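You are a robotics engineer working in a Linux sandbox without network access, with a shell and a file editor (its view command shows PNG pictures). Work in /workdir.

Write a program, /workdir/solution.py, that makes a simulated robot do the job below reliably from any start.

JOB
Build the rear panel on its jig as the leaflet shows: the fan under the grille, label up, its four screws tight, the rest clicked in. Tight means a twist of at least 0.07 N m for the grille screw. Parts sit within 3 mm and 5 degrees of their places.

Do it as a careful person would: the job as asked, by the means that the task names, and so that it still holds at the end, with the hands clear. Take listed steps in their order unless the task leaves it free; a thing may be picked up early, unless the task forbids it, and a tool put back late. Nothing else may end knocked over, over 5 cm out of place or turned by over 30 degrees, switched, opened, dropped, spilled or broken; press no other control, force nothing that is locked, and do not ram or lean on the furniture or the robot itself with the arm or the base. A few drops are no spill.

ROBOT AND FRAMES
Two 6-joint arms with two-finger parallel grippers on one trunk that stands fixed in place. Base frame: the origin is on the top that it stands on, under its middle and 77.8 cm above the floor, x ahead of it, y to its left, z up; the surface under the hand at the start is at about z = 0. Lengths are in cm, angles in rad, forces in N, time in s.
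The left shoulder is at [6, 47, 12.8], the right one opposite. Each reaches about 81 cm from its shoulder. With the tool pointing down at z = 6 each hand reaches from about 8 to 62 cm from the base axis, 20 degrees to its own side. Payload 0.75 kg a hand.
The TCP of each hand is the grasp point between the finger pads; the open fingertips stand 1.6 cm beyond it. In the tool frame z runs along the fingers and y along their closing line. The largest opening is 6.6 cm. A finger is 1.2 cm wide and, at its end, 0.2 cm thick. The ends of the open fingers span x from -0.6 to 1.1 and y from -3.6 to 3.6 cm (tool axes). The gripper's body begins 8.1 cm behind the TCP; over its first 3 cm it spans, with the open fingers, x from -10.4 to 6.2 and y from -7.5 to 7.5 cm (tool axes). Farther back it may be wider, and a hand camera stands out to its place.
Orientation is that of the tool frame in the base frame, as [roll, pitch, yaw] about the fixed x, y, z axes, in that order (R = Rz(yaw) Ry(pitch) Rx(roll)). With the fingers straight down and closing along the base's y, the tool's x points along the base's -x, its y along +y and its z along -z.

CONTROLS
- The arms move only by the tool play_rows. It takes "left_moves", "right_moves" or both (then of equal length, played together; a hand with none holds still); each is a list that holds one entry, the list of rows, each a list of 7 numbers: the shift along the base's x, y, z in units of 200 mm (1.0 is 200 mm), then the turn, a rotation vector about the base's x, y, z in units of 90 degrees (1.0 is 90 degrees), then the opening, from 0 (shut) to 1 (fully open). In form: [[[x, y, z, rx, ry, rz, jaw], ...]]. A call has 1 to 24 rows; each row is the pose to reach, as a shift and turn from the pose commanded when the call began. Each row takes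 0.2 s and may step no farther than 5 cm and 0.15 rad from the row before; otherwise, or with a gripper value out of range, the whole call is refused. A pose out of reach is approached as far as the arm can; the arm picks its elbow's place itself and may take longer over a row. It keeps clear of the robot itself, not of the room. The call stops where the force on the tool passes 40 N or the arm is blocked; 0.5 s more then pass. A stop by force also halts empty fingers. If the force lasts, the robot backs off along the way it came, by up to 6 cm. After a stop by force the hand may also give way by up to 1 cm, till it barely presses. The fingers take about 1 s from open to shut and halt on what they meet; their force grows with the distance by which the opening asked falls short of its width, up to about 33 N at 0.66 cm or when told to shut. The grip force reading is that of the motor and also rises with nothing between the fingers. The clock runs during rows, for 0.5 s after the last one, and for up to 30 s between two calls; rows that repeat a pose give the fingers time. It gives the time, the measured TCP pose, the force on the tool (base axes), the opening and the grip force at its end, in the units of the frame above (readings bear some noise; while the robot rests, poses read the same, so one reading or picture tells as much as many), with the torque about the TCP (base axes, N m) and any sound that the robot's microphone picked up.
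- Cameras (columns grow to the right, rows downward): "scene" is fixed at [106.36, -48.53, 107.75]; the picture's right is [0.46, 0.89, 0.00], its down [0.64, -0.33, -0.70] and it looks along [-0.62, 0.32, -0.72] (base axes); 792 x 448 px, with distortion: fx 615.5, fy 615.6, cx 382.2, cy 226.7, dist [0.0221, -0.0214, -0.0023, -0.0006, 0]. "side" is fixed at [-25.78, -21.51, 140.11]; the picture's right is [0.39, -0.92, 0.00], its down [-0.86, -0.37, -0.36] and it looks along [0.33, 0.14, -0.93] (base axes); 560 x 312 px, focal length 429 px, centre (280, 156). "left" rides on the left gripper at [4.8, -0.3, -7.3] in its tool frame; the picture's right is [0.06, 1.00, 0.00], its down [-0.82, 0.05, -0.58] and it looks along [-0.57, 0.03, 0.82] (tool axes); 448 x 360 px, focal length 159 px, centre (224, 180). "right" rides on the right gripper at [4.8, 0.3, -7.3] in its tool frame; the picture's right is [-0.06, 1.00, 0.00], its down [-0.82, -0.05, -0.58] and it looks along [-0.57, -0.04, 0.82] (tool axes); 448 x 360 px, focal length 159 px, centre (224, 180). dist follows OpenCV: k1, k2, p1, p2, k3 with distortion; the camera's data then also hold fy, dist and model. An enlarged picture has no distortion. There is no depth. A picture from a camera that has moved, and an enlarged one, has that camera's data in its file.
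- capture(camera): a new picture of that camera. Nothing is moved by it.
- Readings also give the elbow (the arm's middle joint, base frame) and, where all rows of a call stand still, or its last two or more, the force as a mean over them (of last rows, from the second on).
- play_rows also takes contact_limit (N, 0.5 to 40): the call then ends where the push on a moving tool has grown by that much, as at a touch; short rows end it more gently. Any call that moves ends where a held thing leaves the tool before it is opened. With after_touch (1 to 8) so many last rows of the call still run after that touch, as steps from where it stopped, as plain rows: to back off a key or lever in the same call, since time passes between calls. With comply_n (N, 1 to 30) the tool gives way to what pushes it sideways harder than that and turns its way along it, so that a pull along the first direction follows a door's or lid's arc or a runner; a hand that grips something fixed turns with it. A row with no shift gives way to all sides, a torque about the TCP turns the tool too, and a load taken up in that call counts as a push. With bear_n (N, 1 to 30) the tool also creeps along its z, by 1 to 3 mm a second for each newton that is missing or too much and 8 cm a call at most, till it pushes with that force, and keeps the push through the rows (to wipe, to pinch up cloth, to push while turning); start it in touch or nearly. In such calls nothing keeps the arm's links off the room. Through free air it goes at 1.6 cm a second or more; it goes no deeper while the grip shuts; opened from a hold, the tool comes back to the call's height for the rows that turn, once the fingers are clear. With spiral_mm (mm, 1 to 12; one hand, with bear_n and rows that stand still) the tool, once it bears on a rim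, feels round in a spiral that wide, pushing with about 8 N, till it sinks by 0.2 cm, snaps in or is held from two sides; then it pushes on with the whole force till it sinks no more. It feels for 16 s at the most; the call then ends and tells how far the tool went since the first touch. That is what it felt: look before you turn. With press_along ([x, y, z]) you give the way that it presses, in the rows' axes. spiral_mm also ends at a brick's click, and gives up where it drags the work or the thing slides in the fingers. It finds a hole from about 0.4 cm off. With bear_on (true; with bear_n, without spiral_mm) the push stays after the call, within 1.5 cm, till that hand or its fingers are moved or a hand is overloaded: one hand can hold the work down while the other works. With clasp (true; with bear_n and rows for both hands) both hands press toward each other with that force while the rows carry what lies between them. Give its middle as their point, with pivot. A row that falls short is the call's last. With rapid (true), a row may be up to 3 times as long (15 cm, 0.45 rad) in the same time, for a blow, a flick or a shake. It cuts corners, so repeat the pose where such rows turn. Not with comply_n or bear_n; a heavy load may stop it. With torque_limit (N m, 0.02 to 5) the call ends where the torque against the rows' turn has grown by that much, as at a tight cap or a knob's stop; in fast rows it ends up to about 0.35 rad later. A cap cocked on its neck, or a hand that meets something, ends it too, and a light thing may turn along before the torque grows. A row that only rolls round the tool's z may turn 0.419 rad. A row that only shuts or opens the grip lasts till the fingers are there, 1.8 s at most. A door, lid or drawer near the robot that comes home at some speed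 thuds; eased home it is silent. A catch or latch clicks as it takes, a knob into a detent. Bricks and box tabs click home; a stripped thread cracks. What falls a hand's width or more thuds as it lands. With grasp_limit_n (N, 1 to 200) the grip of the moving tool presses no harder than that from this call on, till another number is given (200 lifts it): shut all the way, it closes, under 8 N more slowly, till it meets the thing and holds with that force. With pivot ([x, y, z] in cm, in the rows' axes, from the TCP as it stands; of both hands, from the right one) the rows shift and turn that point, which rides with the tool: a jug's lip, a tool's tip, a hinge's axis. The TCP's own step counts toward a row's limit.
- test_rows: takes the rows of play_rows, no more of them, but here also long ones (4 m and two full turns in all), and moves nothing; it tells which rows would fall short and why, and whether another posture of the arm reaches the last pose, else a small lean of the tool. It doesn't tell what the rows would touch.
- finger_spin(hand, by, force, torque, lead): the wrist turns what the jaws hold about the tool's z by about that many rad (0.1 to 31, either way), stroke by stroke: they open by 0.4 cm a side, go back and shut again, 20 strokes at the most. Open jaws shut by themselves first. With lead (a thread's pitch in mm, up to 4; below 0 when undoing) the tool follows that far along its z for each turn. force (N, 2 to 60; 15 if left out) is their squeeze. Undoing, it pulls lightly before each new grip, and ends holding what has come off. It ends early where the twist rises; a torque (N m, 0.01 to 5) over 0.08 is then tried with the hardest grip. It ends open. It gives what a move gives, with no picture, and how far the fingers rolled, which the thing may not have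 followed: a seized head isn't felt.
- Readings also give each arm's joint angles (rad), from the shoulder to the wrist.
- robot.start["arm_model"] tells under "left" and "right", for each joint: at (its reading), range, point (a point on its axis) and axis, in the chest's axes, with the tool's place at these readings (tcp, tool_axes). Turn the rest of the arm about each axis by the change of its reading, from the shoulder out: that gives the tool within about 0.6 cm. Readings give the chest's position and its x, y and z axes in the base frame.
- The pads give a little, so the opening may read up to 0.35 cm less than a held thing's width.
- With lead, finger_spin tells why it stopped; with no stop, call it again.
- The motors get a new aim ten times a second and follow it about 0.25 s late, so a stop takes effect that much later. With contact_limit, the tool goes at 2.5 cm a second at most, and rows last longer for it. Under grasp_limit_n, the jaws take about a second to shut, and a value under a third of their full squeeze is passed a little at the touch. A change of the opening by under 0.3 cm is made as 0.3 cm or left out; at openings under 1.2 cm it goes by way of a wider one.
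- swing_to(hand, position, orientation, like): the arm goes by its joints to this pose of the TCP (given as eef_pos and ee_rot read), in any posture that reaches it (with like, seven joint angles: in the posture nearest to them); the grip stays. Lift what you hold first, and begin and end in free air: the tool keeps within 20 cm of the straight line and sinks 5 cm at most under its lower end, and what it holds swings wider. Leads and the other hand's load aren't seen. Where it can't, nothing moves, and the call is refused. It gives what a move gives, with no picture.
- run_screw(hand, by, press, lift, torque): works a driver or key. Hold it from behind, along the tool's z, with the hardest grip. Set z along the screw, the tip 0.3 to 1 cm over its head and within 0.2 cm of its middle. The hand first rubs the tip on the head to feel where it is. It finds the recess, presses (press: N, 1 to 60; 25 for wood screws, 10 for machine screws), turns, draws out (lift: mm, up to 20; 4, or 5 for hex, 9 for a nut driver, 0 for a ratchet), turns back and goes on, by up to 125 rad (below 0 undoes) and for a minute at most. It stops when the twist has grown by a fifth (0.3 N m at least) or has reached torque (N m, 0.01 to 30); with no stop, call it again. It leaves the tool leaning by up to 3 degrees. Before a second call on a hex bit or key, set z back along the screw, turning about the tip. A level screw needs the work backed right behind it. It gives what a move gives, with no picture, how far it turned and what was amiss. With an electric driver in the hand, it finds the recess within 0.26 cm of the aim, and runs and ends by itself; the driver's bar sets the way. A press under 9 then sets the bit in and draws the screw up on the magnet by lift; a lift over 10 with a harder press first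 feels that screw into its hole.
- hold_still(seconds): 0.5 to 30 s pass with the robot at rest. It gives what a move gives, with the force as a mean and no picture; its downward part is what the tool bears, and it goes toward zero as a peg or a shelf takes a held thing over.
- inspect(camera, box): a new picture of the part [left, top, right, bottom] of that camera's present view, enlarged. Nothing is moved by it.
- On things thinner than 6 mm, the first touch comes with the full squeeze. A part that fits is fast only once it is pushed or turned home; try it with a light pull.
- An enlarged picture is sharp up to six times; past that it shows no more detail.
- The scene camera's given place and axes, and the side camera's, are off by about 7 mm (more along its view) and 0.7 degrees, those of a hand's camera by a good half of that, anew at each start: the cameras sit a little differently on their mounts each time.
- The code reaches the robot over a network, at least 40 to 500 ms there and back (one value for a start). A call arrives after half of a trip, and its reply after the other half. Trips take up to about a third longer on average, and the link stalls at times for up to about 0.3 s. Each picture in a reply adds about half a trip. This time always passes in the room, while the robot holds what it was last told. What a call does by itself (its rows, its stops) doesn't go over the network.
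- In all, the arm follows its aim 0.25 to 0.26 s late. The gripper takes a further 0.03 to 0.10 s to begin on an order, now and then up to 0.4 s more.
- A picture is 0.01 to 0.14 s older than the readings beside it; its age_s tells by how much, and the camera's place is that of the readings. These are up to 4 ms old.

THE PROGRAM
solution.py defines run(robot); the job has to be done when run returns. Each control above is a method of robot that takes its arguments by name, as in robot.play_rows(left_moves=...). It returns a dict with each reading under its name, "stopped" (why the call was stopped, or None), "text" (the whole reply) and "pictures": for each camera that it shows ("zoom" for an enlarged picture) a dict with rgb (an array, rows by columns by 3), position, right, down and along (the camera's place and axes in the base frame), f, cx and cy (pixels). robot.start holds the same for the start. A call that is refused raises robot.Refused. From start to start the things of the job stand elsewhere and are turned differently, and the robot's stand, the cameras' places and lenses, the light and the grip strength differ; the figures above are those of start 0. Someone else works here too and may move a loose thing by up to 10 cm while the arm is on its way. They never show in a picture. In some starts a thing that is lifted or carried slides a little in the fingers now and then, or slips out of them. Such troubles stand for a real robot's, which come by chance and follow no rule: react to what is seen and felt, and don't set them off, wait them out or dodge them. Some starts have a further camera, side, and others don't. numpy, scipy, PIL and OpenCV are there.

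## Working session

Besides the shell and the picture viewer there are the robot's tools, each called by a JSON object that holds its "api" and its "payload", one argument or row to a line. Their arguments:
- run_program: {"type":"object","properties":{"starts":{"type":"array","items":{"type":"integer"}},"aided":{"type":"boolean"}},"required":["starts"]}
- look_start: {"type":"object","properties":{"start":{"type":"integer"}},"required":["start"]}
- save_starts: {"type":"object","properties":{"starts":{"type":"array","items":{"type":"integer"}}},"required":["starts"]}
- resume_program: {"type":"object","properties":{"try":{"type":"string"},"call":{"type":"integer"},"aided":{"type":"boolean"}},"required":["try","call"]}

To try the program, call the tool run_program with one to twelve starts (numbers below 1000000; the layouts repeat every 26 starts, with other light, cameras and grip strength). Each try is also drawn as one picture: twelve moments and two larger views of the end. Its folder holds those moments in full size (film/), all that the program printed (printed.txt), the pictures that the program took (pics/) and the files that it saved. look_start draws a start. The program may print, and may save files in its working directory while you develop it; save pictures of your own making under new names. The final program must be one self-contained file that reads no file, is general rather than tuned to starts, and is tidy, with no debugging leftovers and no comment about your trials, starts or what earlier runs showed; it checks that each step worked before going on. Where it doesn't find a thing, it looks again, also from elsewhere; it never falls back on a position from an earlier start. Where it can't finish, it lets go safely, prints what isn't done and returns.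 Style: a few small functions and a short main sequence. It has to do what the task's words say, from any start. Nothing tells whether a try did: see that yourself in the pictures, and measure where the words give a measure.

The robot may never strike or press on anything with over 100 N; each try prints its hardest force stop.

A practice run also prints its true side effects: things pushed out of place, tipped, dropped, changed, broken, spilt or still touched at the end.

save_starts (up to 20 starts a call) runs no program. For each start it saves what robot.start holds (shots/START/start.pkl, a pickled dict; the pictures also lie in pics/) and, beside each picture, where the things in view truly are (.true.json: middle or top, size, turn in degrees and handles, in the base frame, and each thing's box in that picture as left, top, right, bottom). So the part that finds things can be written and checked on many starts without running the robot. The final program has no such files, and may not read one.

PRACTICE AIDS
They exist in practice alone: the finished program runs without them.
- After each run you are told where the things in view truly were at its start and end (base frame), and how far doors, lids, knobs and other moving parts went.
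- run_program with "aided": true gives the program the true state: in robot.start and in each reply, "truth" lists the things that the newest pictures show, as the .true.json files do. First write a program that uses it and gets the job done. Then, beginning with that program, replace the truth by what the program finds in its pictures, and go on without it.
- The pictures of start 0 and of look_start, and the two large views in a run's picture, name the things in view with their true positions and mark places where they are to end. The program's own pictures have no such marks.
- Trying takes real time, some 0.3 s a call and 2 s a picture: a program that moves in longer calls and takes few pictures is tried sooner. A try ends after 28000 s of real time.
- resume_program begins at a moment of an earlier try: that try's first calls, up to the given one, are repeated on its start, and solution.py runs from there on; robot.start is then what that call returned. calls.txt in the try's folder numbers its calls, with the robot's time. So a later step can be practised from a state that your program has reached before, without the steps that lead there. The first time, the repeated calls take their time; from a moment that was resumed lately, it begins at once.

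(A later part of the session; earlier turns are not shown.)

View /workdir/runs/003_start1/pics/000_scene.png

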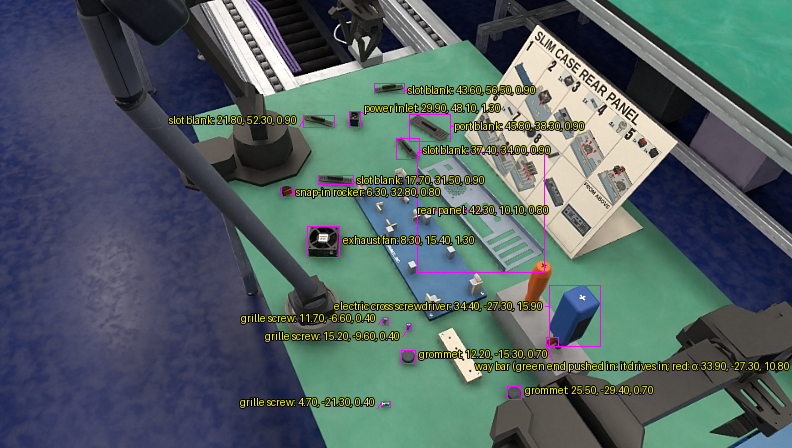

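```bash
cd /workdir; cat shots/1/pics/000_right.true.json; echo; python3 -c "
from PIL import Image
ims=[Image.open(f'shots/{s}/pics/000_side.png') for s in range(12)]
print([m.size for m in ims])
W,H=560,312
o=Image.new('RGB',(W*3,H*4))
for i,m in enumerate(ims): o.paste(m,((i%3)*W,(i//3)*H))
o.save('w/m.png')"
```

```text
{"time_s": 0.0, "things": [{"name": "exhaust fan", "centre": [8.3, 15.4, 1.3], "size": [6.0, 6.0, 2.5], "yaw": -27.0, "tilt": 0, "foot_top_z": [0.0, 2.5]}, {"name": "rear panel", "centre": [42.3, 10.1, 0.8], "size": [33.0, 10.0, 1.6], "yaw": -86.0, "tilt": 0, "foot_top_z": [0.0, 1.6]}, {"name": "grille screw", "centre": [11.7, -6.6, 0.4], "size": [0.9, 0.9, 1.4], "yaw": -133.0, "tilt": 75, "foot_top_z": [-0.3, 1.0]}, {"name": "grille screw", "centre": [15.2, -9.6, 0.4], "size": [0.9, 0.9, 1.4], "yaw": -131.0, "tilt": 75, "foot_top_z": [-0.3, 1.0]}, {"name": "grille screw", "centre": [4.7, -21.3, 0.4], "size": [0.9, 0.9, 1.4], "yaw": -16.0, "tilt": 75, "foot_top_z": [-0.3, 1.0]}, {"name": "power inlet", "centre": [29.9, 48.1, 1.3], "size": [3.1, 2.4, 2.5], "yaw": -120.0, "tilt": 0, "foot_top_z": [0.0, 2.5]}, {"name": "snap-in rocker", "centre": [6.3, 32.8, 0.8], "size": [2.2, 1.6, 2.2], "yaw": 10.0, "tilt": 82, "foot_top_z": [-0.2, 1.7]}, {"name": "port blank", "centre": [45.8, 38.3, 0.9], "size": [10.6, 3.6, 1.7], "yaw": -70.0, "tilt": 0, "foot_top_z": [0.0, 1.7]}, {"name": "grommet", "centre": [12.2, -15.3, 0.7], "size": [2.3, 2.3, 1.4], "yaw": 167.0, "tilt": 0, "foot_top_z": [0.0, 1.5]}, {"name": "grommet", "centre": [25.5, -29.4, 0.7], "size": [2.3, 2.3, 1.4], "yaw": 157.0, "tilt": 0, "foot_top_z": [0.0, 1.5]}, {"name": "slot blank", "centre": [37.4, 34.0, 0.9], "size": [1.7, 7.8, 1.7], "yaw": -176.0, "tilt": 0, "foot_top_z": [0.0, 1.7]}, {"name":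 "slot blank", "centre": [21.8, 52.3, 0.9], "size": [1.7, 7.8, 1.7], "yaw": 44.0, "tilt": 0, "foot_top_z": [0.0, 1.7]}, {"name": "slot blank", "centre": [43.6, 56.5, 0.9], "size": [1.7, 7.8, 1.7], "yaw": 78.0, "tilt": 0, "foot_top_z": [0.0, 1.7]}, {"name": "slot blank", "centre": [17.7, 31.5, 0.9], "size": [1.7, 7.8, 1.7], "yaw": 57.0, "tilt": 0, "foot_top_z": [0.0, 1.7]}, {"name": "electric cross screwdriver", "centre": [34.4, -27.3, 15.9], "size": [4.2, 4.2, 13.4], "yaw": -90.0, "tilt": 0, "foot_top_z": [9.2, 22.6], "box": [421, 33, 448, 83]}, {"name": "way bar (green end pushed in: it drives in; red: o", "centre": [33.9, -27.3, 10.8], "moves": "slides", "axis": [-1.0, 0.0, -0.01], "now": 0.5, "shut_open": [-0.5, 0.5]}]}
[(560, 312), (560, 312), (560, 312), (560, 312), (560, 312), (560, 312), (560, 312), (560, 312), (560, 312), (560, 312), (560, 312), (560, 312)]
```

View /workdir/w/m.png

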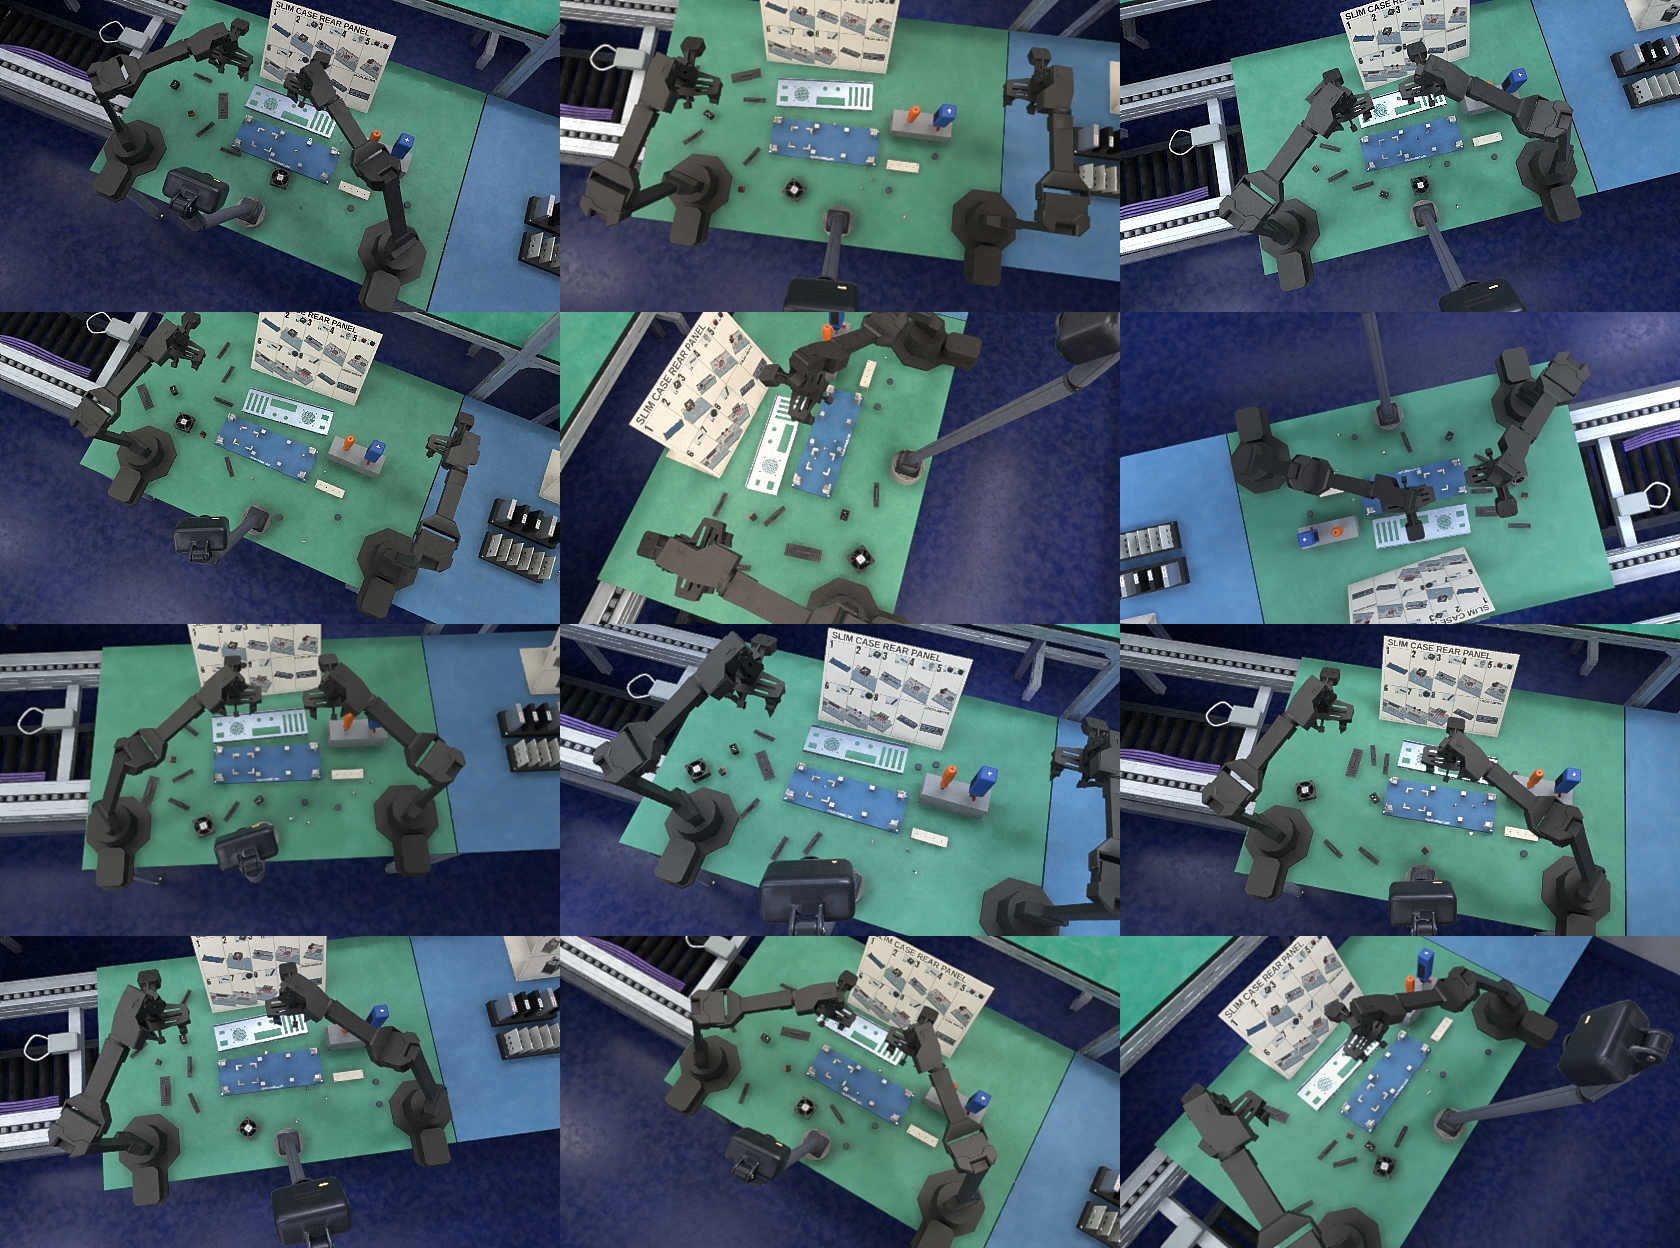

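```bash
cd /workdir; cat > solution.py <<'E'
import time
def run(robot):
    for box in ([460,20,680,260],[500,20,600,110],[560,70,680,190],[460,90,560,190],[530,140,640,260],[340,170,500,330],[410,150,550,280],[290,70,460,210],[480,250,620,380],[360,300,530,420],[270,170,360,270]):
        t=time.time()
        r=robot.inspect(camera='scene',box=box)
        print(r['text'], {k:(v.shape if k=='rgb' else v) for k,v in r['pictures']['zoom'].items()}, time.time()-t)
    print(dir(robot))
E
```

```text
(no output)
```

{"api": "run_program", "payload": {
  "starts": [1],
  "aided": true
}}

```text
start 1: the program ran to its end; ended at 7 s after 11 calls; force stops 0; side effects: none; picture: runs/004_start1/film.png
truly, at the start (base frame, cm): exhaust fan middle [8.3, 15.4, 1.3], turned -27.0 degrees; rear panel middle [42.3, 10.1, 0.8], turned -86.0 degrees; grille screw middle [11.7, -6.6, 0.4], turned -133.0 degrees; grille screw middle [15.2, -9.6, 0.4], turned -131.0 degrees; grille screw middle [4.7, -21.3, 0.4], turned -16.0 degrees; power inlet middle [29.9, 48.1, 1.3], turned -120.0 degrees; snap-in rocker middle [6.3, 32.8, 0.8], turned 10.0 degrees; port blank middle [45.8, 38.3, 0.9], turned -70.0 degrees; grommet middle [12.2, -15.3, 0.7], turned 167.0 degrees; grommet middle [25.5, -29.4, 0.7], turned 157.0 degrees; slot blank middle [37.4, 34.0, 0.9], turned -176.0 degrees; slot blank middle [21.8, 52.3, 0.9], turned 44.0 degrees; slot blank middle [43.6, 56.5, 0.9], turned 78.0 degrees; slot blank middle [17.7, 31.5, 0.9], turned 57.0 degrees; electric cross screwdriver middle [34.4, -27.3, 15.9], turned -90.0 degrees; way bar (green end pushed in: it drives in; red: o middle [33.9, -27.3, 10.8], slid to 0.5 (shut -0.5, open 0.5)
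truly, at the end (base frame, cm): exhaust fan middle [8.3, 15.4, 1.3], turned -27.0 degrees; rear panel middle [42.3, 10.1, 0.8], turned -86.0 degrees; grille screw middle [11.7, -6.6, 0.4], turned -133.0 degrees; grille screw middle [15.2, -9.6, 0.4], turned -131.0 degrees; grille screw middle [4.7, -21.3, 0.4], turned -16.0 degrees; power inlet middle [29.9, 48.1, 1.3], turned -120.0 degrees; snap-in rocker middle [6.3, 32.8, 0.8], turned 10.0 degrees; port blank middle [45.8, 38.3, 0.9], turned -70.0 degrees; grommet middle [12.2, -15.3, 0.7], turned 167.0 degrees; grommet middle [25.5, -29.4, 0.7], turned 157.0 degrees; slot blank middle [37.4, 34.0, 0.9], turned -176.0 degrees; slot blank middle [21.8, 52.3, 0.9], turned 44.0 degrees; slot blank middle [43.6, 56.5, 0.9], turned 78.0 degrees; slot blank middle [17.7, 31.5, 0.9], turned 57.0 degrees; electric cross screwdriver middle [34.4, -27.3, 15.9], turned -90.0 degrees; way bar (green end pushed in: it drives in; red: o middle [33.9, -27.3, 10.8], slid to 0.5 (shut -0.5, open 0.5)
truly, parts that move: way bar (green end pushed in: it drives in; red: o slides from -5 (shut) to 5 (open) mm: 5 at the start, 5 to 5 on the way, 5 at the end
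 , -0.7694]), 'f': 2169.1, 'cx': -359.2, 'cy': 322.2, 'age_s': 0.034, 'rgb': (447, 792, 3)} 0.6884407997131348
2.79 times; it has an f, cx and cy of its own {'position': array([-13.66, -56.97,  96.01]), 'right': array([ 0.9047, -0.426 ,  0.    ]), 'down': array([-0.3277, -0.6961, -0.6388]), 'along': array([ 0.2721,  0.578 , -0.7694]), 'f': 1624.2, 'cx': 290.4, 'cy': 158.2, 'age_s': 0.029, 'rgb': (447, 792, 3)} 0.8390586376190186
3.44 times; it has an f, cx and cy of its own {'position': array([-13.66, -56.97,  96.01]), 'right': array([ 0.9047, -0.426 ,  0.    ]), 'down': array([-0.3277, -0.6961, -0.6388]), 'along': array([ 0.2721,  0.578 , -0.7694]), 'f': 2000.9, 'cx': 59.5, 'cy': 263.4, 'age_s': 0.043, 'rgb': (447, 792, 3)} 0.760080099105835
3.20 times; it has an f, cx and cy of its own {'position': array([-13.66, -56.97,  96.01]), 'right': array([ 0.9047, -0.426 ,  0.    ]), 'down': array([-0.3277, -0.6961, -0.6388]), 'along': array([ 0.2721,  0.578 , -0.7694]), 'f': 1862.6, 'cx': 418.8, 'cy': 500.3, 'age_s': 0.021, 'rgb': (447, 792, 3)} 0.7361705303192139
3.44 times; it has an f, cx and cy of its own {'position': array([-13.66, -56.97,  96.01]), 'right': array([ 0.9047, -0.426 ,  0.    ]), 'down': array([-0.3277, -0.6961, -0.6388]), 'along': array([ 0.2721,  0.578 , -0.7694]), 'f': 1998.4, 'cx': -180.1, 'cy': -80.2, 'age_s': 0.015, 'rgb': (447, 792, 3)} 0.8199825286865234
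3.73 times; it has an f, cx and cy of its own {'position': array([-13.66, -56.97,  96.01]), 'right': array([ 0.9047, -0.426 ,  0.    ]), 'down': array([-0.3277, -0.6961, -0.6388]), 'along': array([ 0.2721,  0.578 , -0.7694]), 'f': 2166.1, 'cx': 162.1, 'cy': -273.2, 'age_s': 0.043, 'rgb': (447, 792, 3)} 0.9875626564025879
4.47 times; it has an f, cx and cy of its own {'position': array([-13.66, -56.97,  96.01]), 'right': array([ 0.9047, -0.426 ,  0.    ]), 'down': array([-0.3277, -0.6961, -0.6388]), 'along': array([ 0.2721,  0.578 , -0.7694]), 'f': 2598.6, 'cx': 696.1, 'cy': 253.2, 'age_s': 0.028, 'rgb': (447, 792, 3)} 0.7930164337158203
['Refused', '__class__', '__delattr__', '__dict__', '__dir__', '__doc__', '__eq__', '__firstlineno__', '__format__', '__ge__', '__getattr__', '__getattribute__', '__getstate__', '__gt__', '__hash__', '__init__', '__init_subclass__', '__le__', '__lt__', '__module__', '__ne__', '__new__', '__reduce__', '__reduce_ex__', '__repr__', '__setattr__', '__sizeof__', '__static_attributes__', '__str__', '__subclasshook__', '__weakref__', '_answer', '_n', 'start']
```

```bash
cd /workdir; ls -R runs/004_start1; cat runs/004_start1/calls.txt; cat > w/mont.py <<'E'
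import sys,glob
from PIL import Image, ImageDraw
def mont(files,cols,out='w/m.png',scale=1.0,label=True):
    ims=[Image.open(f).convert('RGB') for f in files]
    ims=[m.resize((int(m.width*scale),int(m.height*scale)),Image.LANCZOS) if scale!=1 else m for m in ims]
    W=max(m.width for m in ims);H=max(m.height for m in ims)
    rows=(len(ims)+cols-1)//cols
    o=Image.new('RGB',(W*cols,H*rows))
    for i,m in enumerate(ims):
        if label: ImageDraw.Draw(m).text((2,2),files[i].split('/')[-1][:-4],fill=(255,255,0))
        o.paste(m,((i%cols)*W,(i//cols)*H))
    o.save(out)
if __name__=='__main__':
    mont(sys.argv[3:],int(sys.argv[1]),scale=float(sys.argv[2]))
E
python3 w/mont.py 2 1 $(ls runs/004_start1/pics/*zoom.png | head -6)
```

```text
runs/004_start1:
calls.txt
film
film.png
pics
printed.txt
solution.py

runs/004_start1/film:
00_0s.png
01_0s.png
02_0s.png
03_5s.png
04_5s.png
05_5s.png
06_5s.png
07_5s.png
08_5s.png
09_7s.png
10_7s.png
11_7s.png

runs/004_start1/pics:
000_left.json
000_left.png
000_right.json
000_right.png
000_scene.json
000_scene.png
000_side.json
000_side.png
001_zoom.json
001_zoom.png
002_zoom.json
002_zoom.png
003_zoom.json
003_zoom.png
004_zoom.json
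004_zoom.png
005_zoom.json
005_zoom.png
006_zoom.json
006_zoom.png
007_zoom.json
007_zoom.png
008_zoom.json
008_zoom.png
009_zoom.json
009_zoom.png
011_zoom.json
011_zoom.png
012_zoom.json
012_zoom.png
1 0.2 s inspect
2 1.0 s inspect
3 1.6 s inspect
4 2.2 s inspect
5 2.8 s inspect
6 3.5 s inspect
7 4.1 s inspect
8 4.7 s inspect
9 5.4 s inspect
10 6.1 s inspect
11 6.7 s inspect
```

View /workdir/w/m.png

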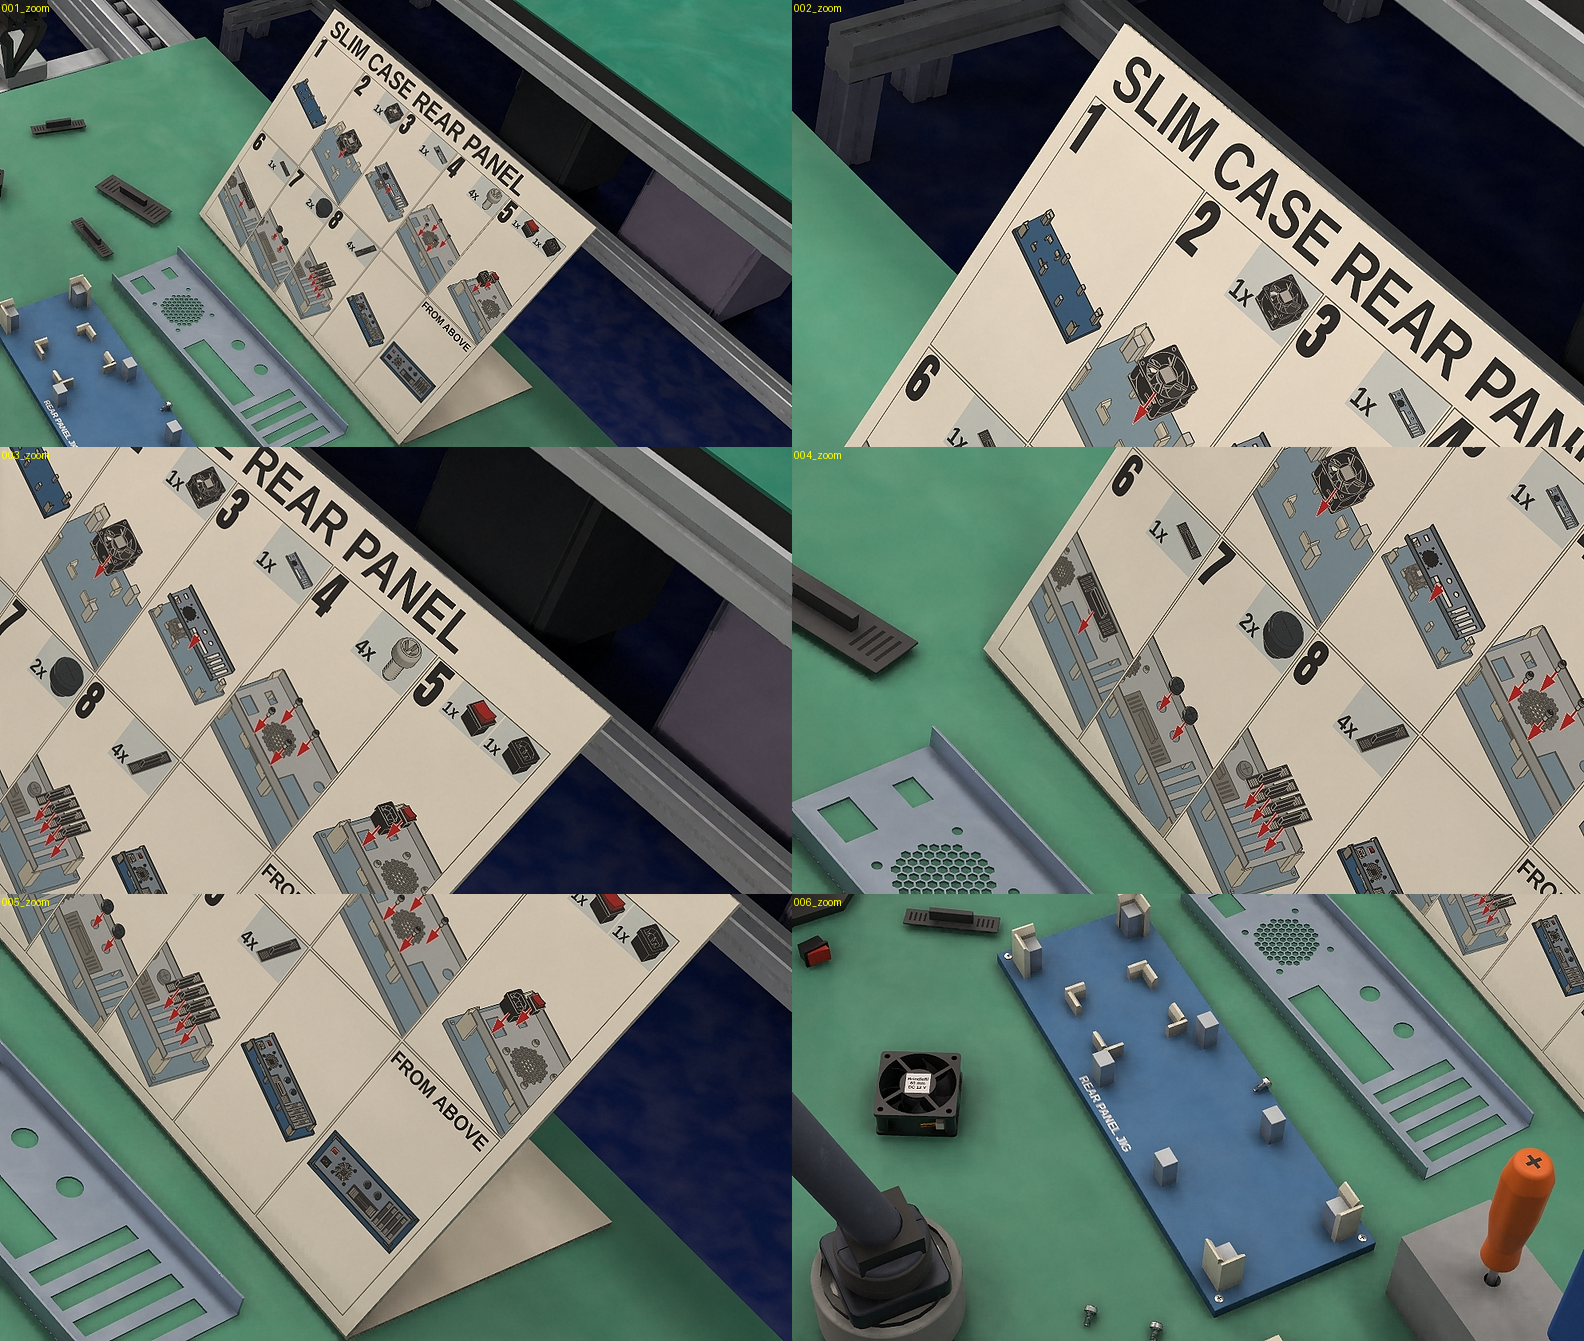

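```bash
cd /workdir; python3 w/mont.py 2 1 $(ls runs/004_start1/pics/*zoom.png | tail -5); cat runs/004_start1/printed.txt | cut -c1-400 | head -8
```

```text
1.87 times; it has an f, cx and cy of its own {'position': array([-13.66, -56.97,  96.01]), 'right': array([ 0.9047, -0.426 ,  0.    ]), 'down': array([-0.3277, -0.6961, -0.6388]), 'along': array([ 0.2721,  0.578 , -0.7694]), 'f': 1086.8, 'cx': 45.9, 'cy': 384.3, 'age_s': 0.02, 'rgb': (447, 792, 3)} 0.8395450115203857
4.99 times; it has an f, cx and cy of its own {'position': array([-13.66, -56.97,  96.01]), 'right': array([ 0.9047, -0.426 ,  0.    ]), 'down': array([-0.3277, -0.6961, -0.6388]), 'along': array([ 0.2721,  0.578 , -0.7694]), 'f': 2902.9, 'cx': -438.9, 'cy': 1026.2, 'age_s': 0.037, 'rgb': (447, 792, 3)} 0.7441372871398926
3.74 times; it has an f, cx and cy of its own {'position': array([-13.66, -56.97,  96.01]), 'right': array([ 0.9047, -0.426 ,  0.    ]), 'down': array([-0.3277, -0.6961, -0.6388]), 'along': array([ 0.2721,  0.578 , -0.7694]), 'f': 2172.1, 'cx': -489.4, 'cy': 582.2, 'age_s': 0.032, 'rgb': (447, 792, 3)} 0.6978645324707031
4.49 times; it has an f, cx and cy of its own {'position': array([-13.66, -56.97,  96.01]), 'right': array([ 0.9047, -0.426 ,  0.    ]), 'down': array([-0.3277, -0.6961, -0.6388]), 'along': array([ 0.2721,  0.578 , -0.7694]), 'f': 2607.2, 'cx': -176.2, 'cy': 610.8, 'age_s': 0.016, 'rgb': (447, 792, 3)} 0.6935913562774658
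3.73 times; it has an f, cx and cy of its own {'position': array([-13.66, -56.97,  96.01]), 'right': array([ 0.9047, -0.426 ,  0.    ]), 'down': array([-0.3277, -0.6961, -0.6388]), 'along': array([ 0.2721,  0.578 , -0.7694]), 'f': 2169.1, 'cx': -359.2, 'cy': 322.2, 'age_s': 0.034, 'rgb': (447, 792, 3)} 0.6884407997131348
2.79 times; it has an f, cx and cy of its own {'position': array([-13.66, -56.97,  96.01]), 'right': array([ 0.9047, -0.426 ,  0.    ]), 'down': array([-0.3277, -0.6961, -0.6388]), 'along': array([ 0.2721,  0.578 , -0.7694]), 'f': 1624.2, 'cx': 290.4, 'cy': 158.2, 'age_s': 0.029, 'rgb': (447, 792, 3)} 0.8390586376190186
3.44 times; it has an f, cx and cy of its own {'position': array([-13.66, -56.97,  96.01]), 'right': array([ 0.9047, -0.426 ,  0.    ]), 'down': array([-0.3277, -0.6961, -0.6388]), 'along': array([ 0.2721,  0.578 , -0.7694]), 'f': 2000.9, 'cx': 59.5, 'cy': 263.4, 'age_s': 0.043, 'rgb': (447, 792, 3)} 0.760080099105835
3.20 times; it has an f, cx and cy of its own {'position': array([-13.66, -56.97,  96.01]), 'right': array([ 0.9047, -0.426 ,  0.    ]), 'down': array([-0.3277, -0.6961, -0.6388]), 'along': array([ 0.2721,  0.578 , -0.7694]), 'f': 1862.6, 'cx': 418.8, 'cy': 500.3, 'age_s': 0.021, 'rgb': (447, 792, 3)} 0.7361705303192139
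```

View /workdir/w/m.png

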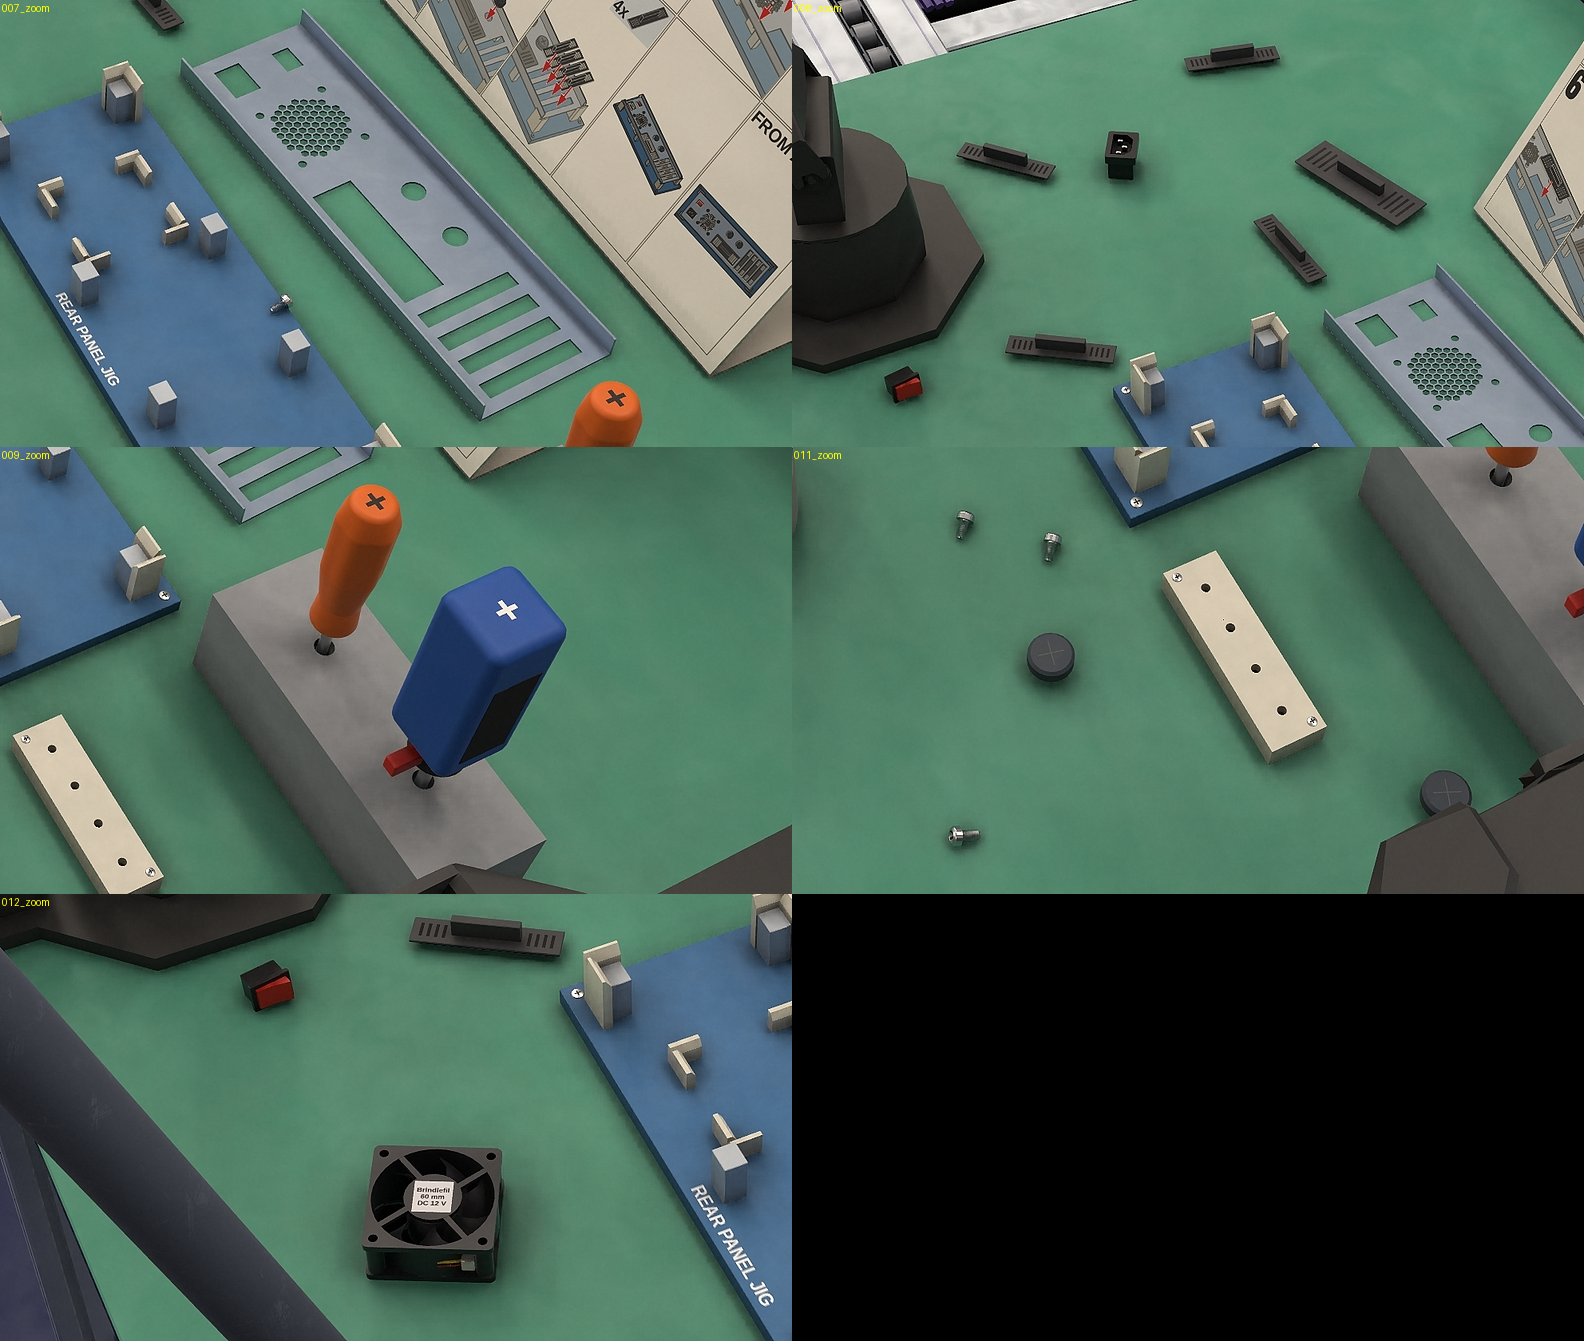

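View /workdir/runs/004_start1/film.png

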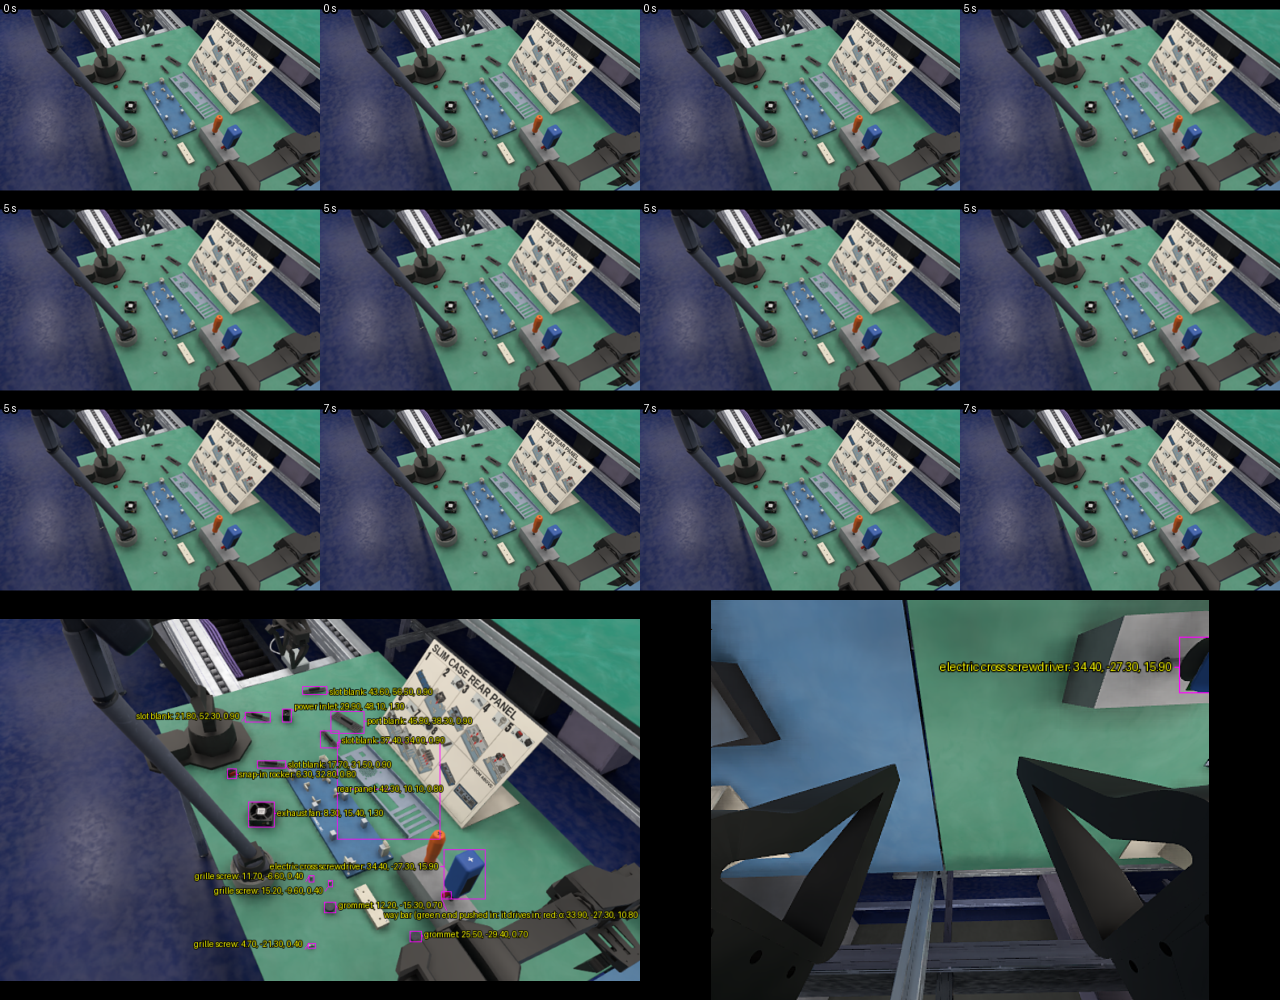

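```bash
cd /workdir
for n in "exhaust fan" "grille screw" "grommet" "rear panel \[" "leaflet" "port blank" "power inlet" "rocker" "electric" "way bar"; do echo "## $n"; grep "$n" w/sum.txt | sed 's/^ *[a-z -]*//; s/.*centre.://; s/.moves.*now//' | tr -d '[],' | tr '\n' '|' | tr -s ' '; echo; done; grep "slot blank" w/sum.txt | awk '{print $NF}' | sort | uniq -c
```

```text
## exhaust fan
15.1 -4.4 1.3 -85.0 0 |8.3 15.4 1.3 -27.0 0 |10.2 -1.2 1.3 -179.0 0 |22.2 39.6 1.3 93.0 0 |5.7 30.4 1.3 145.0 0 |29.9 38.7 1.3 -150.0 0 |4.9 19.2 1.3 -162.0 0 |20.7 55.1 1.3 -133.0 0 |22.5 42.4 1.3 -157.0 0 |7.0 12.8 1.3 135.0 0 |9.2 9.7 1.3 -4.0 0 |9.7 22.2 1.3 -160.0 0 | 9.7 22.2 1.2 ': 0.0 'shut_open': 0.0 360.0}|31.0 36.0 1.3 -161.0 0 | 31.0 36.0 1.2 ': 0.0 'shut_open': 0.0 360.0 'box': 236 79 268 114}|17.9 14.6 1.3 96.0 0 |33.5 34.3 1.3 -77.0 0 |19.0 58.2 1.3 8.0 0 |14.1 16.7 1.3 -35.0 0 |18.1 26.3 1.3 -118.0 0 |32.3 30.6 1.3 -44.0 0 |56.2 26.4 1.3 -104.0 0 |6.6 13.7 1.3 81.0 0 |5.0 20.2 1.3 155.0 0 |1.8 13.5 1.3 -61.0 0 |37.7 26.1 1.3 -156.0 0 |7.6 -16.0 1.3 -73.0 0 |5.5 15.8 1.3 112.0 0 |
## grille screw
26.7 -5.8 1.4 -34.0 75 |32.8 -8.6 0.7 41.0 180 |36.3 -19.0 0.4 0.0 75 |11.7 -6.6 0.4 -133.0 75 |15.2 -9.6 0.4 -131.0 75 |4.7 -21.3 0.4 -16.0 75 |0.2 -12.2 0.4 9.0 75 |26.9 -4.4 1.4 -161.0 75 |28.4 -8.6 1.4 108.0 75 |0.0 -17.8 0.4 -108.0 75 |13.2 7.9 0.4 -125.0 75 |25.7 -15.0 0.4 -159.0 75 |28.2 -6.0 1.4 -106.0 75 |23.3 -2.0 1.4 -174.0 75 |25.8 1.2 1.4 -179.0 75 |27.6 5.2 1.4 -136.0 75 |12.2 -4.1 0.4 27.0 75 |14.8 -22.4 0.4 128.0 75 |2.3 -18.2 0.4 84.0 75 |25.7 -18.8 0.4 -121.0 75 |14.1 -30.9 0.4 -140.0 75 |17.8 -37.0 0.4 123.0 75 |14.7 -3.8 0.4 -139.0 75 |15.3 -14.0 0.4 -124.0 75 |27.1 15.3 1.4 121.0 75 |9.9 -17.3 0.4 66.0 75 |18.2 -13.3 0.7 163.0 180 |26.2 -6.8 1.4 118.0 75 |26.9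 -13.0 1.4 -131.0 75 |28.8 -16.1 1.4 51.0 75 |33.2 3.5 0.7 -12.0 180 |22.3 -3.3 1.4 -142.0 75 |24.7 -37.5 0.4 -147.0 75 |33.7 -6.0 0.4 163.0 75 |4.3 -34.5 0.4 136.0 75 |28.8 -0.7 1.4 128.0 75 |17.9 -14.6 0.4 -125.0 75 |22.3 -4.8 1.4 -5.0 75 |28.1 -7.6 1.4 -169.0 75 |10.6 -21.1 0.4 86.0 75 |11.9 -14.9 0.4 10.0 75 |22.8 -34.0 0.4 -61.0 75 |24.4 -21.7 1.4 9.0 75 |27.4 -19.7 0.4 126.0 75 |41.3 -11.8 0.4 -118.0 75 |2.4 -12.9 0.4 -58.0 75 |23.2 2.4 1.4 -63.0 75 |10.0 -28.1 0.4 -34.0 75 |10.8 -24.1 0.4 -145.0 75 |2.5 -11.5 0.4 -94.0 75 |22.8 -12.9 1.4 170.0 75 |19.4 -17.6 1.4 -39.0 75 |3.6 -15.3 0.4 42.0 75 |4.8 -6.8 0.4 157.0 75 |9.2 -10.6 0.4 171.0 75 |14.6 -9.4 0.4 -12.0 75 |18.2 -12.8 0.4 -109.0 75 |33.6 -4.4 0.4 -152.0 75 |5.8 -13.9 0.4 -40.0 75 |18.3 11.1 0.4 -114.0 75 |23.5 -3.2 1.4 -37.0 75 |28.5 1.0 1.4 -117.0 75 |31.8 -9.1 1.4 141.0 75 |12.6 -33.4 0.4 -117.0 75 |16.8 -20.0 0.4 -60.0 75 |17.0 -16.5 0.4 34.0 75 |25.1 -26.5 0.4 -130.0 75 |24.8 -41.9 0.4 -67.0 75 |26.4 -38.8 0.4 -129.0 75 |27.1 6.4 1.4 -65.0 75 |-1.2 -13.3 0.4 -143.0 75 |20.8 3.3 1.4 -83.0 75 |27.7 -14.0 1.4 -113.0 75 |16.9 -35.1 0.4 99.0 75 |22.5 -5.7 1.4 24.0 75 |40.5 -21.6 0.4 -56.0 75 |6.1 -11.3 0.4 6.0 75 |1.5 -31.6 0.4 -144.0 75 |18.6 -8.5 1.4 -87.0 75 |18.9 -12.6 1.4 16.0 75 |20.0 -2.9 1.4 -177.0 75 |18.9 1.2 1.4 -75.0 75 |8.6 0.1 0.4 -29.0 75 |8.8 -21.3 0.4 39.0 75 |9.0 -27.6 0.4 -168.0 75 |
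## grommet
14.6 -30.0 0.7 161.0 0 |22.8 -46.9 0.7 113.0 0 |12.2 -15.3 0.7 167.0 0 |25.5 -29.4 0.7 157.0 0 |13.9 -29.7 0.7 71.0 0 |15.5 -12.5 0.7 -99.0 0 |12.5 -25.4 0.7 -145.0 0 |4.3 -6.8 0.7 54.0 0 |12.8 -28.6 0.7 8.0 0 |14.2 -18.1 0.7 -18.0 0 |26.9 -34.0 0.7 -10.0 0 |4.3 -13.1 0.7 -69.0 0 |11.7 -14.0 0.7 -7.0 0 |9.4 -24.9 0.7 -124.0 0 |42.4 -11.0 0.7 121.0 0 |44.8 -16.2 0.7 -168.0 0 |14.5 -30.4 0.7 46.0 0 |40.9 -25.3 0.7 -29.0 0 |17.3 -33.3 0.7 127.0 0 |9.4 -33.1 0.7 62.0 0 |15.7 -13.6 0.7 123.0 0 |4.9 -8.6 0.7 150.0 0 |11.1 -14.3 0.7 -102.0 0 |2.4 -30.5 0.7 -140.0 0 |26.3 -25.6 0.7 -52.0 0 |9.4 -5.7 0.7 -77.0 0 |21.1 -27.8 0.7 143.0 0 |5.2 -10.3 0.7 31.0 0 |15.5 -6.0 0.7 144.0 0 |25.4 -13.0 0.7 103.0 0 |11.9 -1.3 0.7 -176.0 0 |7.4 -22.6 0.7 145.0 0 |0.5 -15.1 0.7 -107.0 0 |2.1 -21.9 0.7 -58.0 0 |8.7 -21.9 0.7 132.0 0 |9.6 -4.2 0.7 40.0 0 |12.7 -31.1 0.7 142.0 0 |26.4 -34.2 0.7 27.0 0 |14.9 -6.9 0.7 106.0 0 |26.0 -18.5 0.7 84.0 0 |13.9 -3.9 0.7 107.0 0 |5.0 -24.6 0.7 -65.0 0 |15.3 -14.6 0.7 -28.0 0 |6.1 -25.0 0.7 126.0 0 |22.0 -40.5 0.7 10.0 0 |44.6 -20.3 0.7 -84.0 0 |6.3 -4.3 0.7 175.0 0 |9.6 -25.1 0.7 179.0 0 |-2.0 -26.9 0.7 -57.0 0 |21.5 -39.7 0.7 -54.0 0 |14.4 -34.2 0.7 122.0 0 |9.8 8.0 0.7 -145.0 0 |
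## rear panel \[
40.4 1.8 0.8 -90.0 0 |42.3 10.1 0.8 -86.0 0 |41.4 -1.6 0.8 -87.0 0 |41.8 6.5 0.8 97.0 0 |41.2 3.8 0.8 -86.0 0 |39.8 2.8 0.8 -93.0 0 |40.2 0.1 0.8 -87.0 0 |42.9 9.8 0.8 -88.0 0 |41.2 -2.4 0.8 -92.0 0 |42.0 4.3 0.8 -85.0 0 |43.2 6.9 0.8 -91.0 0 |42.0 3.0 0.8 -95.0 0 |40.9 -2.9 0.8 -83.0 0 |36.7 -8.7 0.8 -90.0 0 |42.0 8.3 0.8 -87.0 0 |40.6 6.8 0.8 -91.0 0 |35.3 -2.8 0.8 -93.0 0 |34.9 -10.2 0.8 -95.0 0 |42.1 2.2 0.8 -88.0 0 |40.2 5.0 0.8 -94.0 0 |40.9 -3.4 0.8 95.0 0 |39.0 -4.6 0.8 -90.0 0 |42.3 0.4 0.8 -91.0 0 |41.6 -0.2 0.8 -95.0 0 |35.9 -5.0 0.8 -85.0 0 |36.5 2.1 0.8 -94.0 0 |
## leaflet
59.3 -2.6 13.3 -89.0 0 |61.4 -9.9 13.3 -84.0 0 |61.9 -1.5 13.3 -95.0 0 |61.0 0.4 13.3 -88.0 0 |62.9 -4.5 13.3 -91.0 0 |55.4 -8.1 13.3 -95.0 0 |55.2 -12.2 13.3 -82.0 0 |53.6 -8.5 13.3 -89.0 0 |
## port blank
33.0 25.5 0.9 -155.0 0 |45.8 38.3 0.9 -70.0 0 |53.3 27.6 0.9 126.0 0 |25.6 58.1 0.9 -132.0 0 |21.9 33.5 0.9 6.0 0 |40.1 27.3 0.9 -101.0 0 |17.9 37.4 0.9 165.0 0 |29.0 35.9 0.9 40.0 0 |35.7 28.9 0.9 -4.0 0 |23.9 40.1 0.9 179.0 0 |30.7 27.1 0.9 -73.0 0 |50.1 28.7 0.9 12.0 0 |30.7 24.4 0.9 -94.0 0 |49.4 26.2 0.9 103.0 0 |41.1 33.1 0.9 -89.0 0 |41.2 35.0 0.9 -90.0 0 |40.1 29.1 0.9 -168.0 0 |38.9 14.8 0.9 -102.0 0 |33.7 41.3 0.9 -147.0 0 |21.6 43.4 0.9 91.0 0 |41.7 25.1 0.9 -78.0 0 |34.5 40.2 0.9 164.0 0 |15.8 21.9 0.9 -112.0 0 |49.8 31.8 0.9 161.0 0 |45.2 20.6 0.9 124.0 0 |32.8 31.4 0.9 96.0 0 |
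## power inlet
33.5 45.3 1.3 176.0 0 |29.9 48.1 1.3 -120.0 0 |10.0 11.9 1.3 58.0 0 |32.0 48.8 1.3 50.0 0 |13.7 19.8 1.3 90.0 0 |11.5 19.2 1.3 -43.0 0 |12.8 1.0 1.3 135.0 0 |31.0 47.0 1.3 43.0 0 |24.0 19.4 1.3 -136.0 0 |41.6 32.3 1.3 7.0 0 |23.6 35.0 1.3 88.0 0 |16.9 19.7 1.3 174.0 0 |41.1 18.5 1.3 26.0 0 |16.0 32.7 1.3 -161.0 0 |11.5 24.3 1.3 49.0 0 |41.3 48.0 1.3 0.0 0 |18.8 34.6 1.3 -101.0 0 |8.8 16.5 1.3 178.0 0 |13.8 0.5 1.3 115.0 0 |20.9 33.3 1.3 -33.0 0 |48.2 31.5 1.3 -106.0 0 |14.2 15.7 1.3 157.0 0 |32.0 25.0 1.3 46.0 0 |7.2 10.2 1.3 -160.0 0 |14.5 16.6 1.3 -177.0 0 |23.4 33.7 1.3 138.0 0 |
## rocker
25.5 34.8 0.8 -49.0 82 |6.3 32.8 0.8 10.0 82 |24.8 33.8 0.8 32.0 82 |20.8 31.4 0.8 -99.0 82 |39.5 28.3 0.8 61.0 82 |37.5 40.1 0.8 69.0 82 |28.7 30.1 0.8 176.0 82 |22.8 47.7 0.8 55.0 82 |10.1 0.2 0.8 54.0 82 |34.7 41.9 0.8 156.0 82 |18.2 22.6 0.8 -137.0 82 |24.5 20.4 0.8 10.0 82 |61.8 18.8 0.8 155.0 82 |35.0 21.8 0.8 63.0 82 |47.4 35.4 0.8 -162.0 82 |11.4 24.7 0.8 -101.0 82 |-2.5 17.2 0.8 28.0 82 |1.6 35.0 0.8 -118.0 82 |15.2 22.8 0.8 -31.0 82 |13.9 30.6 0.8 54.0 82 |23.7 32.7 0.8 -87.0 82 |37.4 20.3 0.8 156.0 82 |12.1 2.2 0.8 -33.0 82 |1.5 35.5 0.8 5.0 82 |1.9 31.7 0.8 -62.0 82 |19.6 27.8 0.8 132.0 82 |
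## electric
34.4 -27.3 15.9 -90.0 0 |34.4 -27.3 15.9 -90.0 0 |34.4 -37.3 15.9 -90.0 0 |34.4 -27.3 15.9 -90.0 0 |34.4 -32.3 15.9 -90.0 0 |34.4 -37.3 15.9 -90.0 0 |34.4 -27.3 15.9 -90.0 0 | 34.5 -27.3 5.5 ': 0.0 'shut_open': 0.0 360.0}|34.4 -27.3 15.9 -90.0 0 | 34.5 -27.3 5.5 ': 0.0 'shut_open': 0.0 360.0}|34.4 -32.3 15.9 -90.0 0 |34.4 -37.3 15.9 -90.0 0 |34.4 -37.3 15.9 -90.0 0 |34.4 -37.3 15.9 -90.0 0 |
## way bar
 33.9 -27.3 10.8 ': 0.5 'shut_open': -0.5 0.5}| 33.9 -37.3 10.8 ': 0.5 'shut_open': -0.5 0.5}| 33.9 -32.3 10.8 ': 0.5 'shut_open': -0.5 0.5}| 33.9 -27.3 10.8 ': 0.5 'shut_open': -0.5 0.5}| 33.9 -27.3 10.8 ': 0.5 'shut_open': -0.5 0.5}|
    104 0
```

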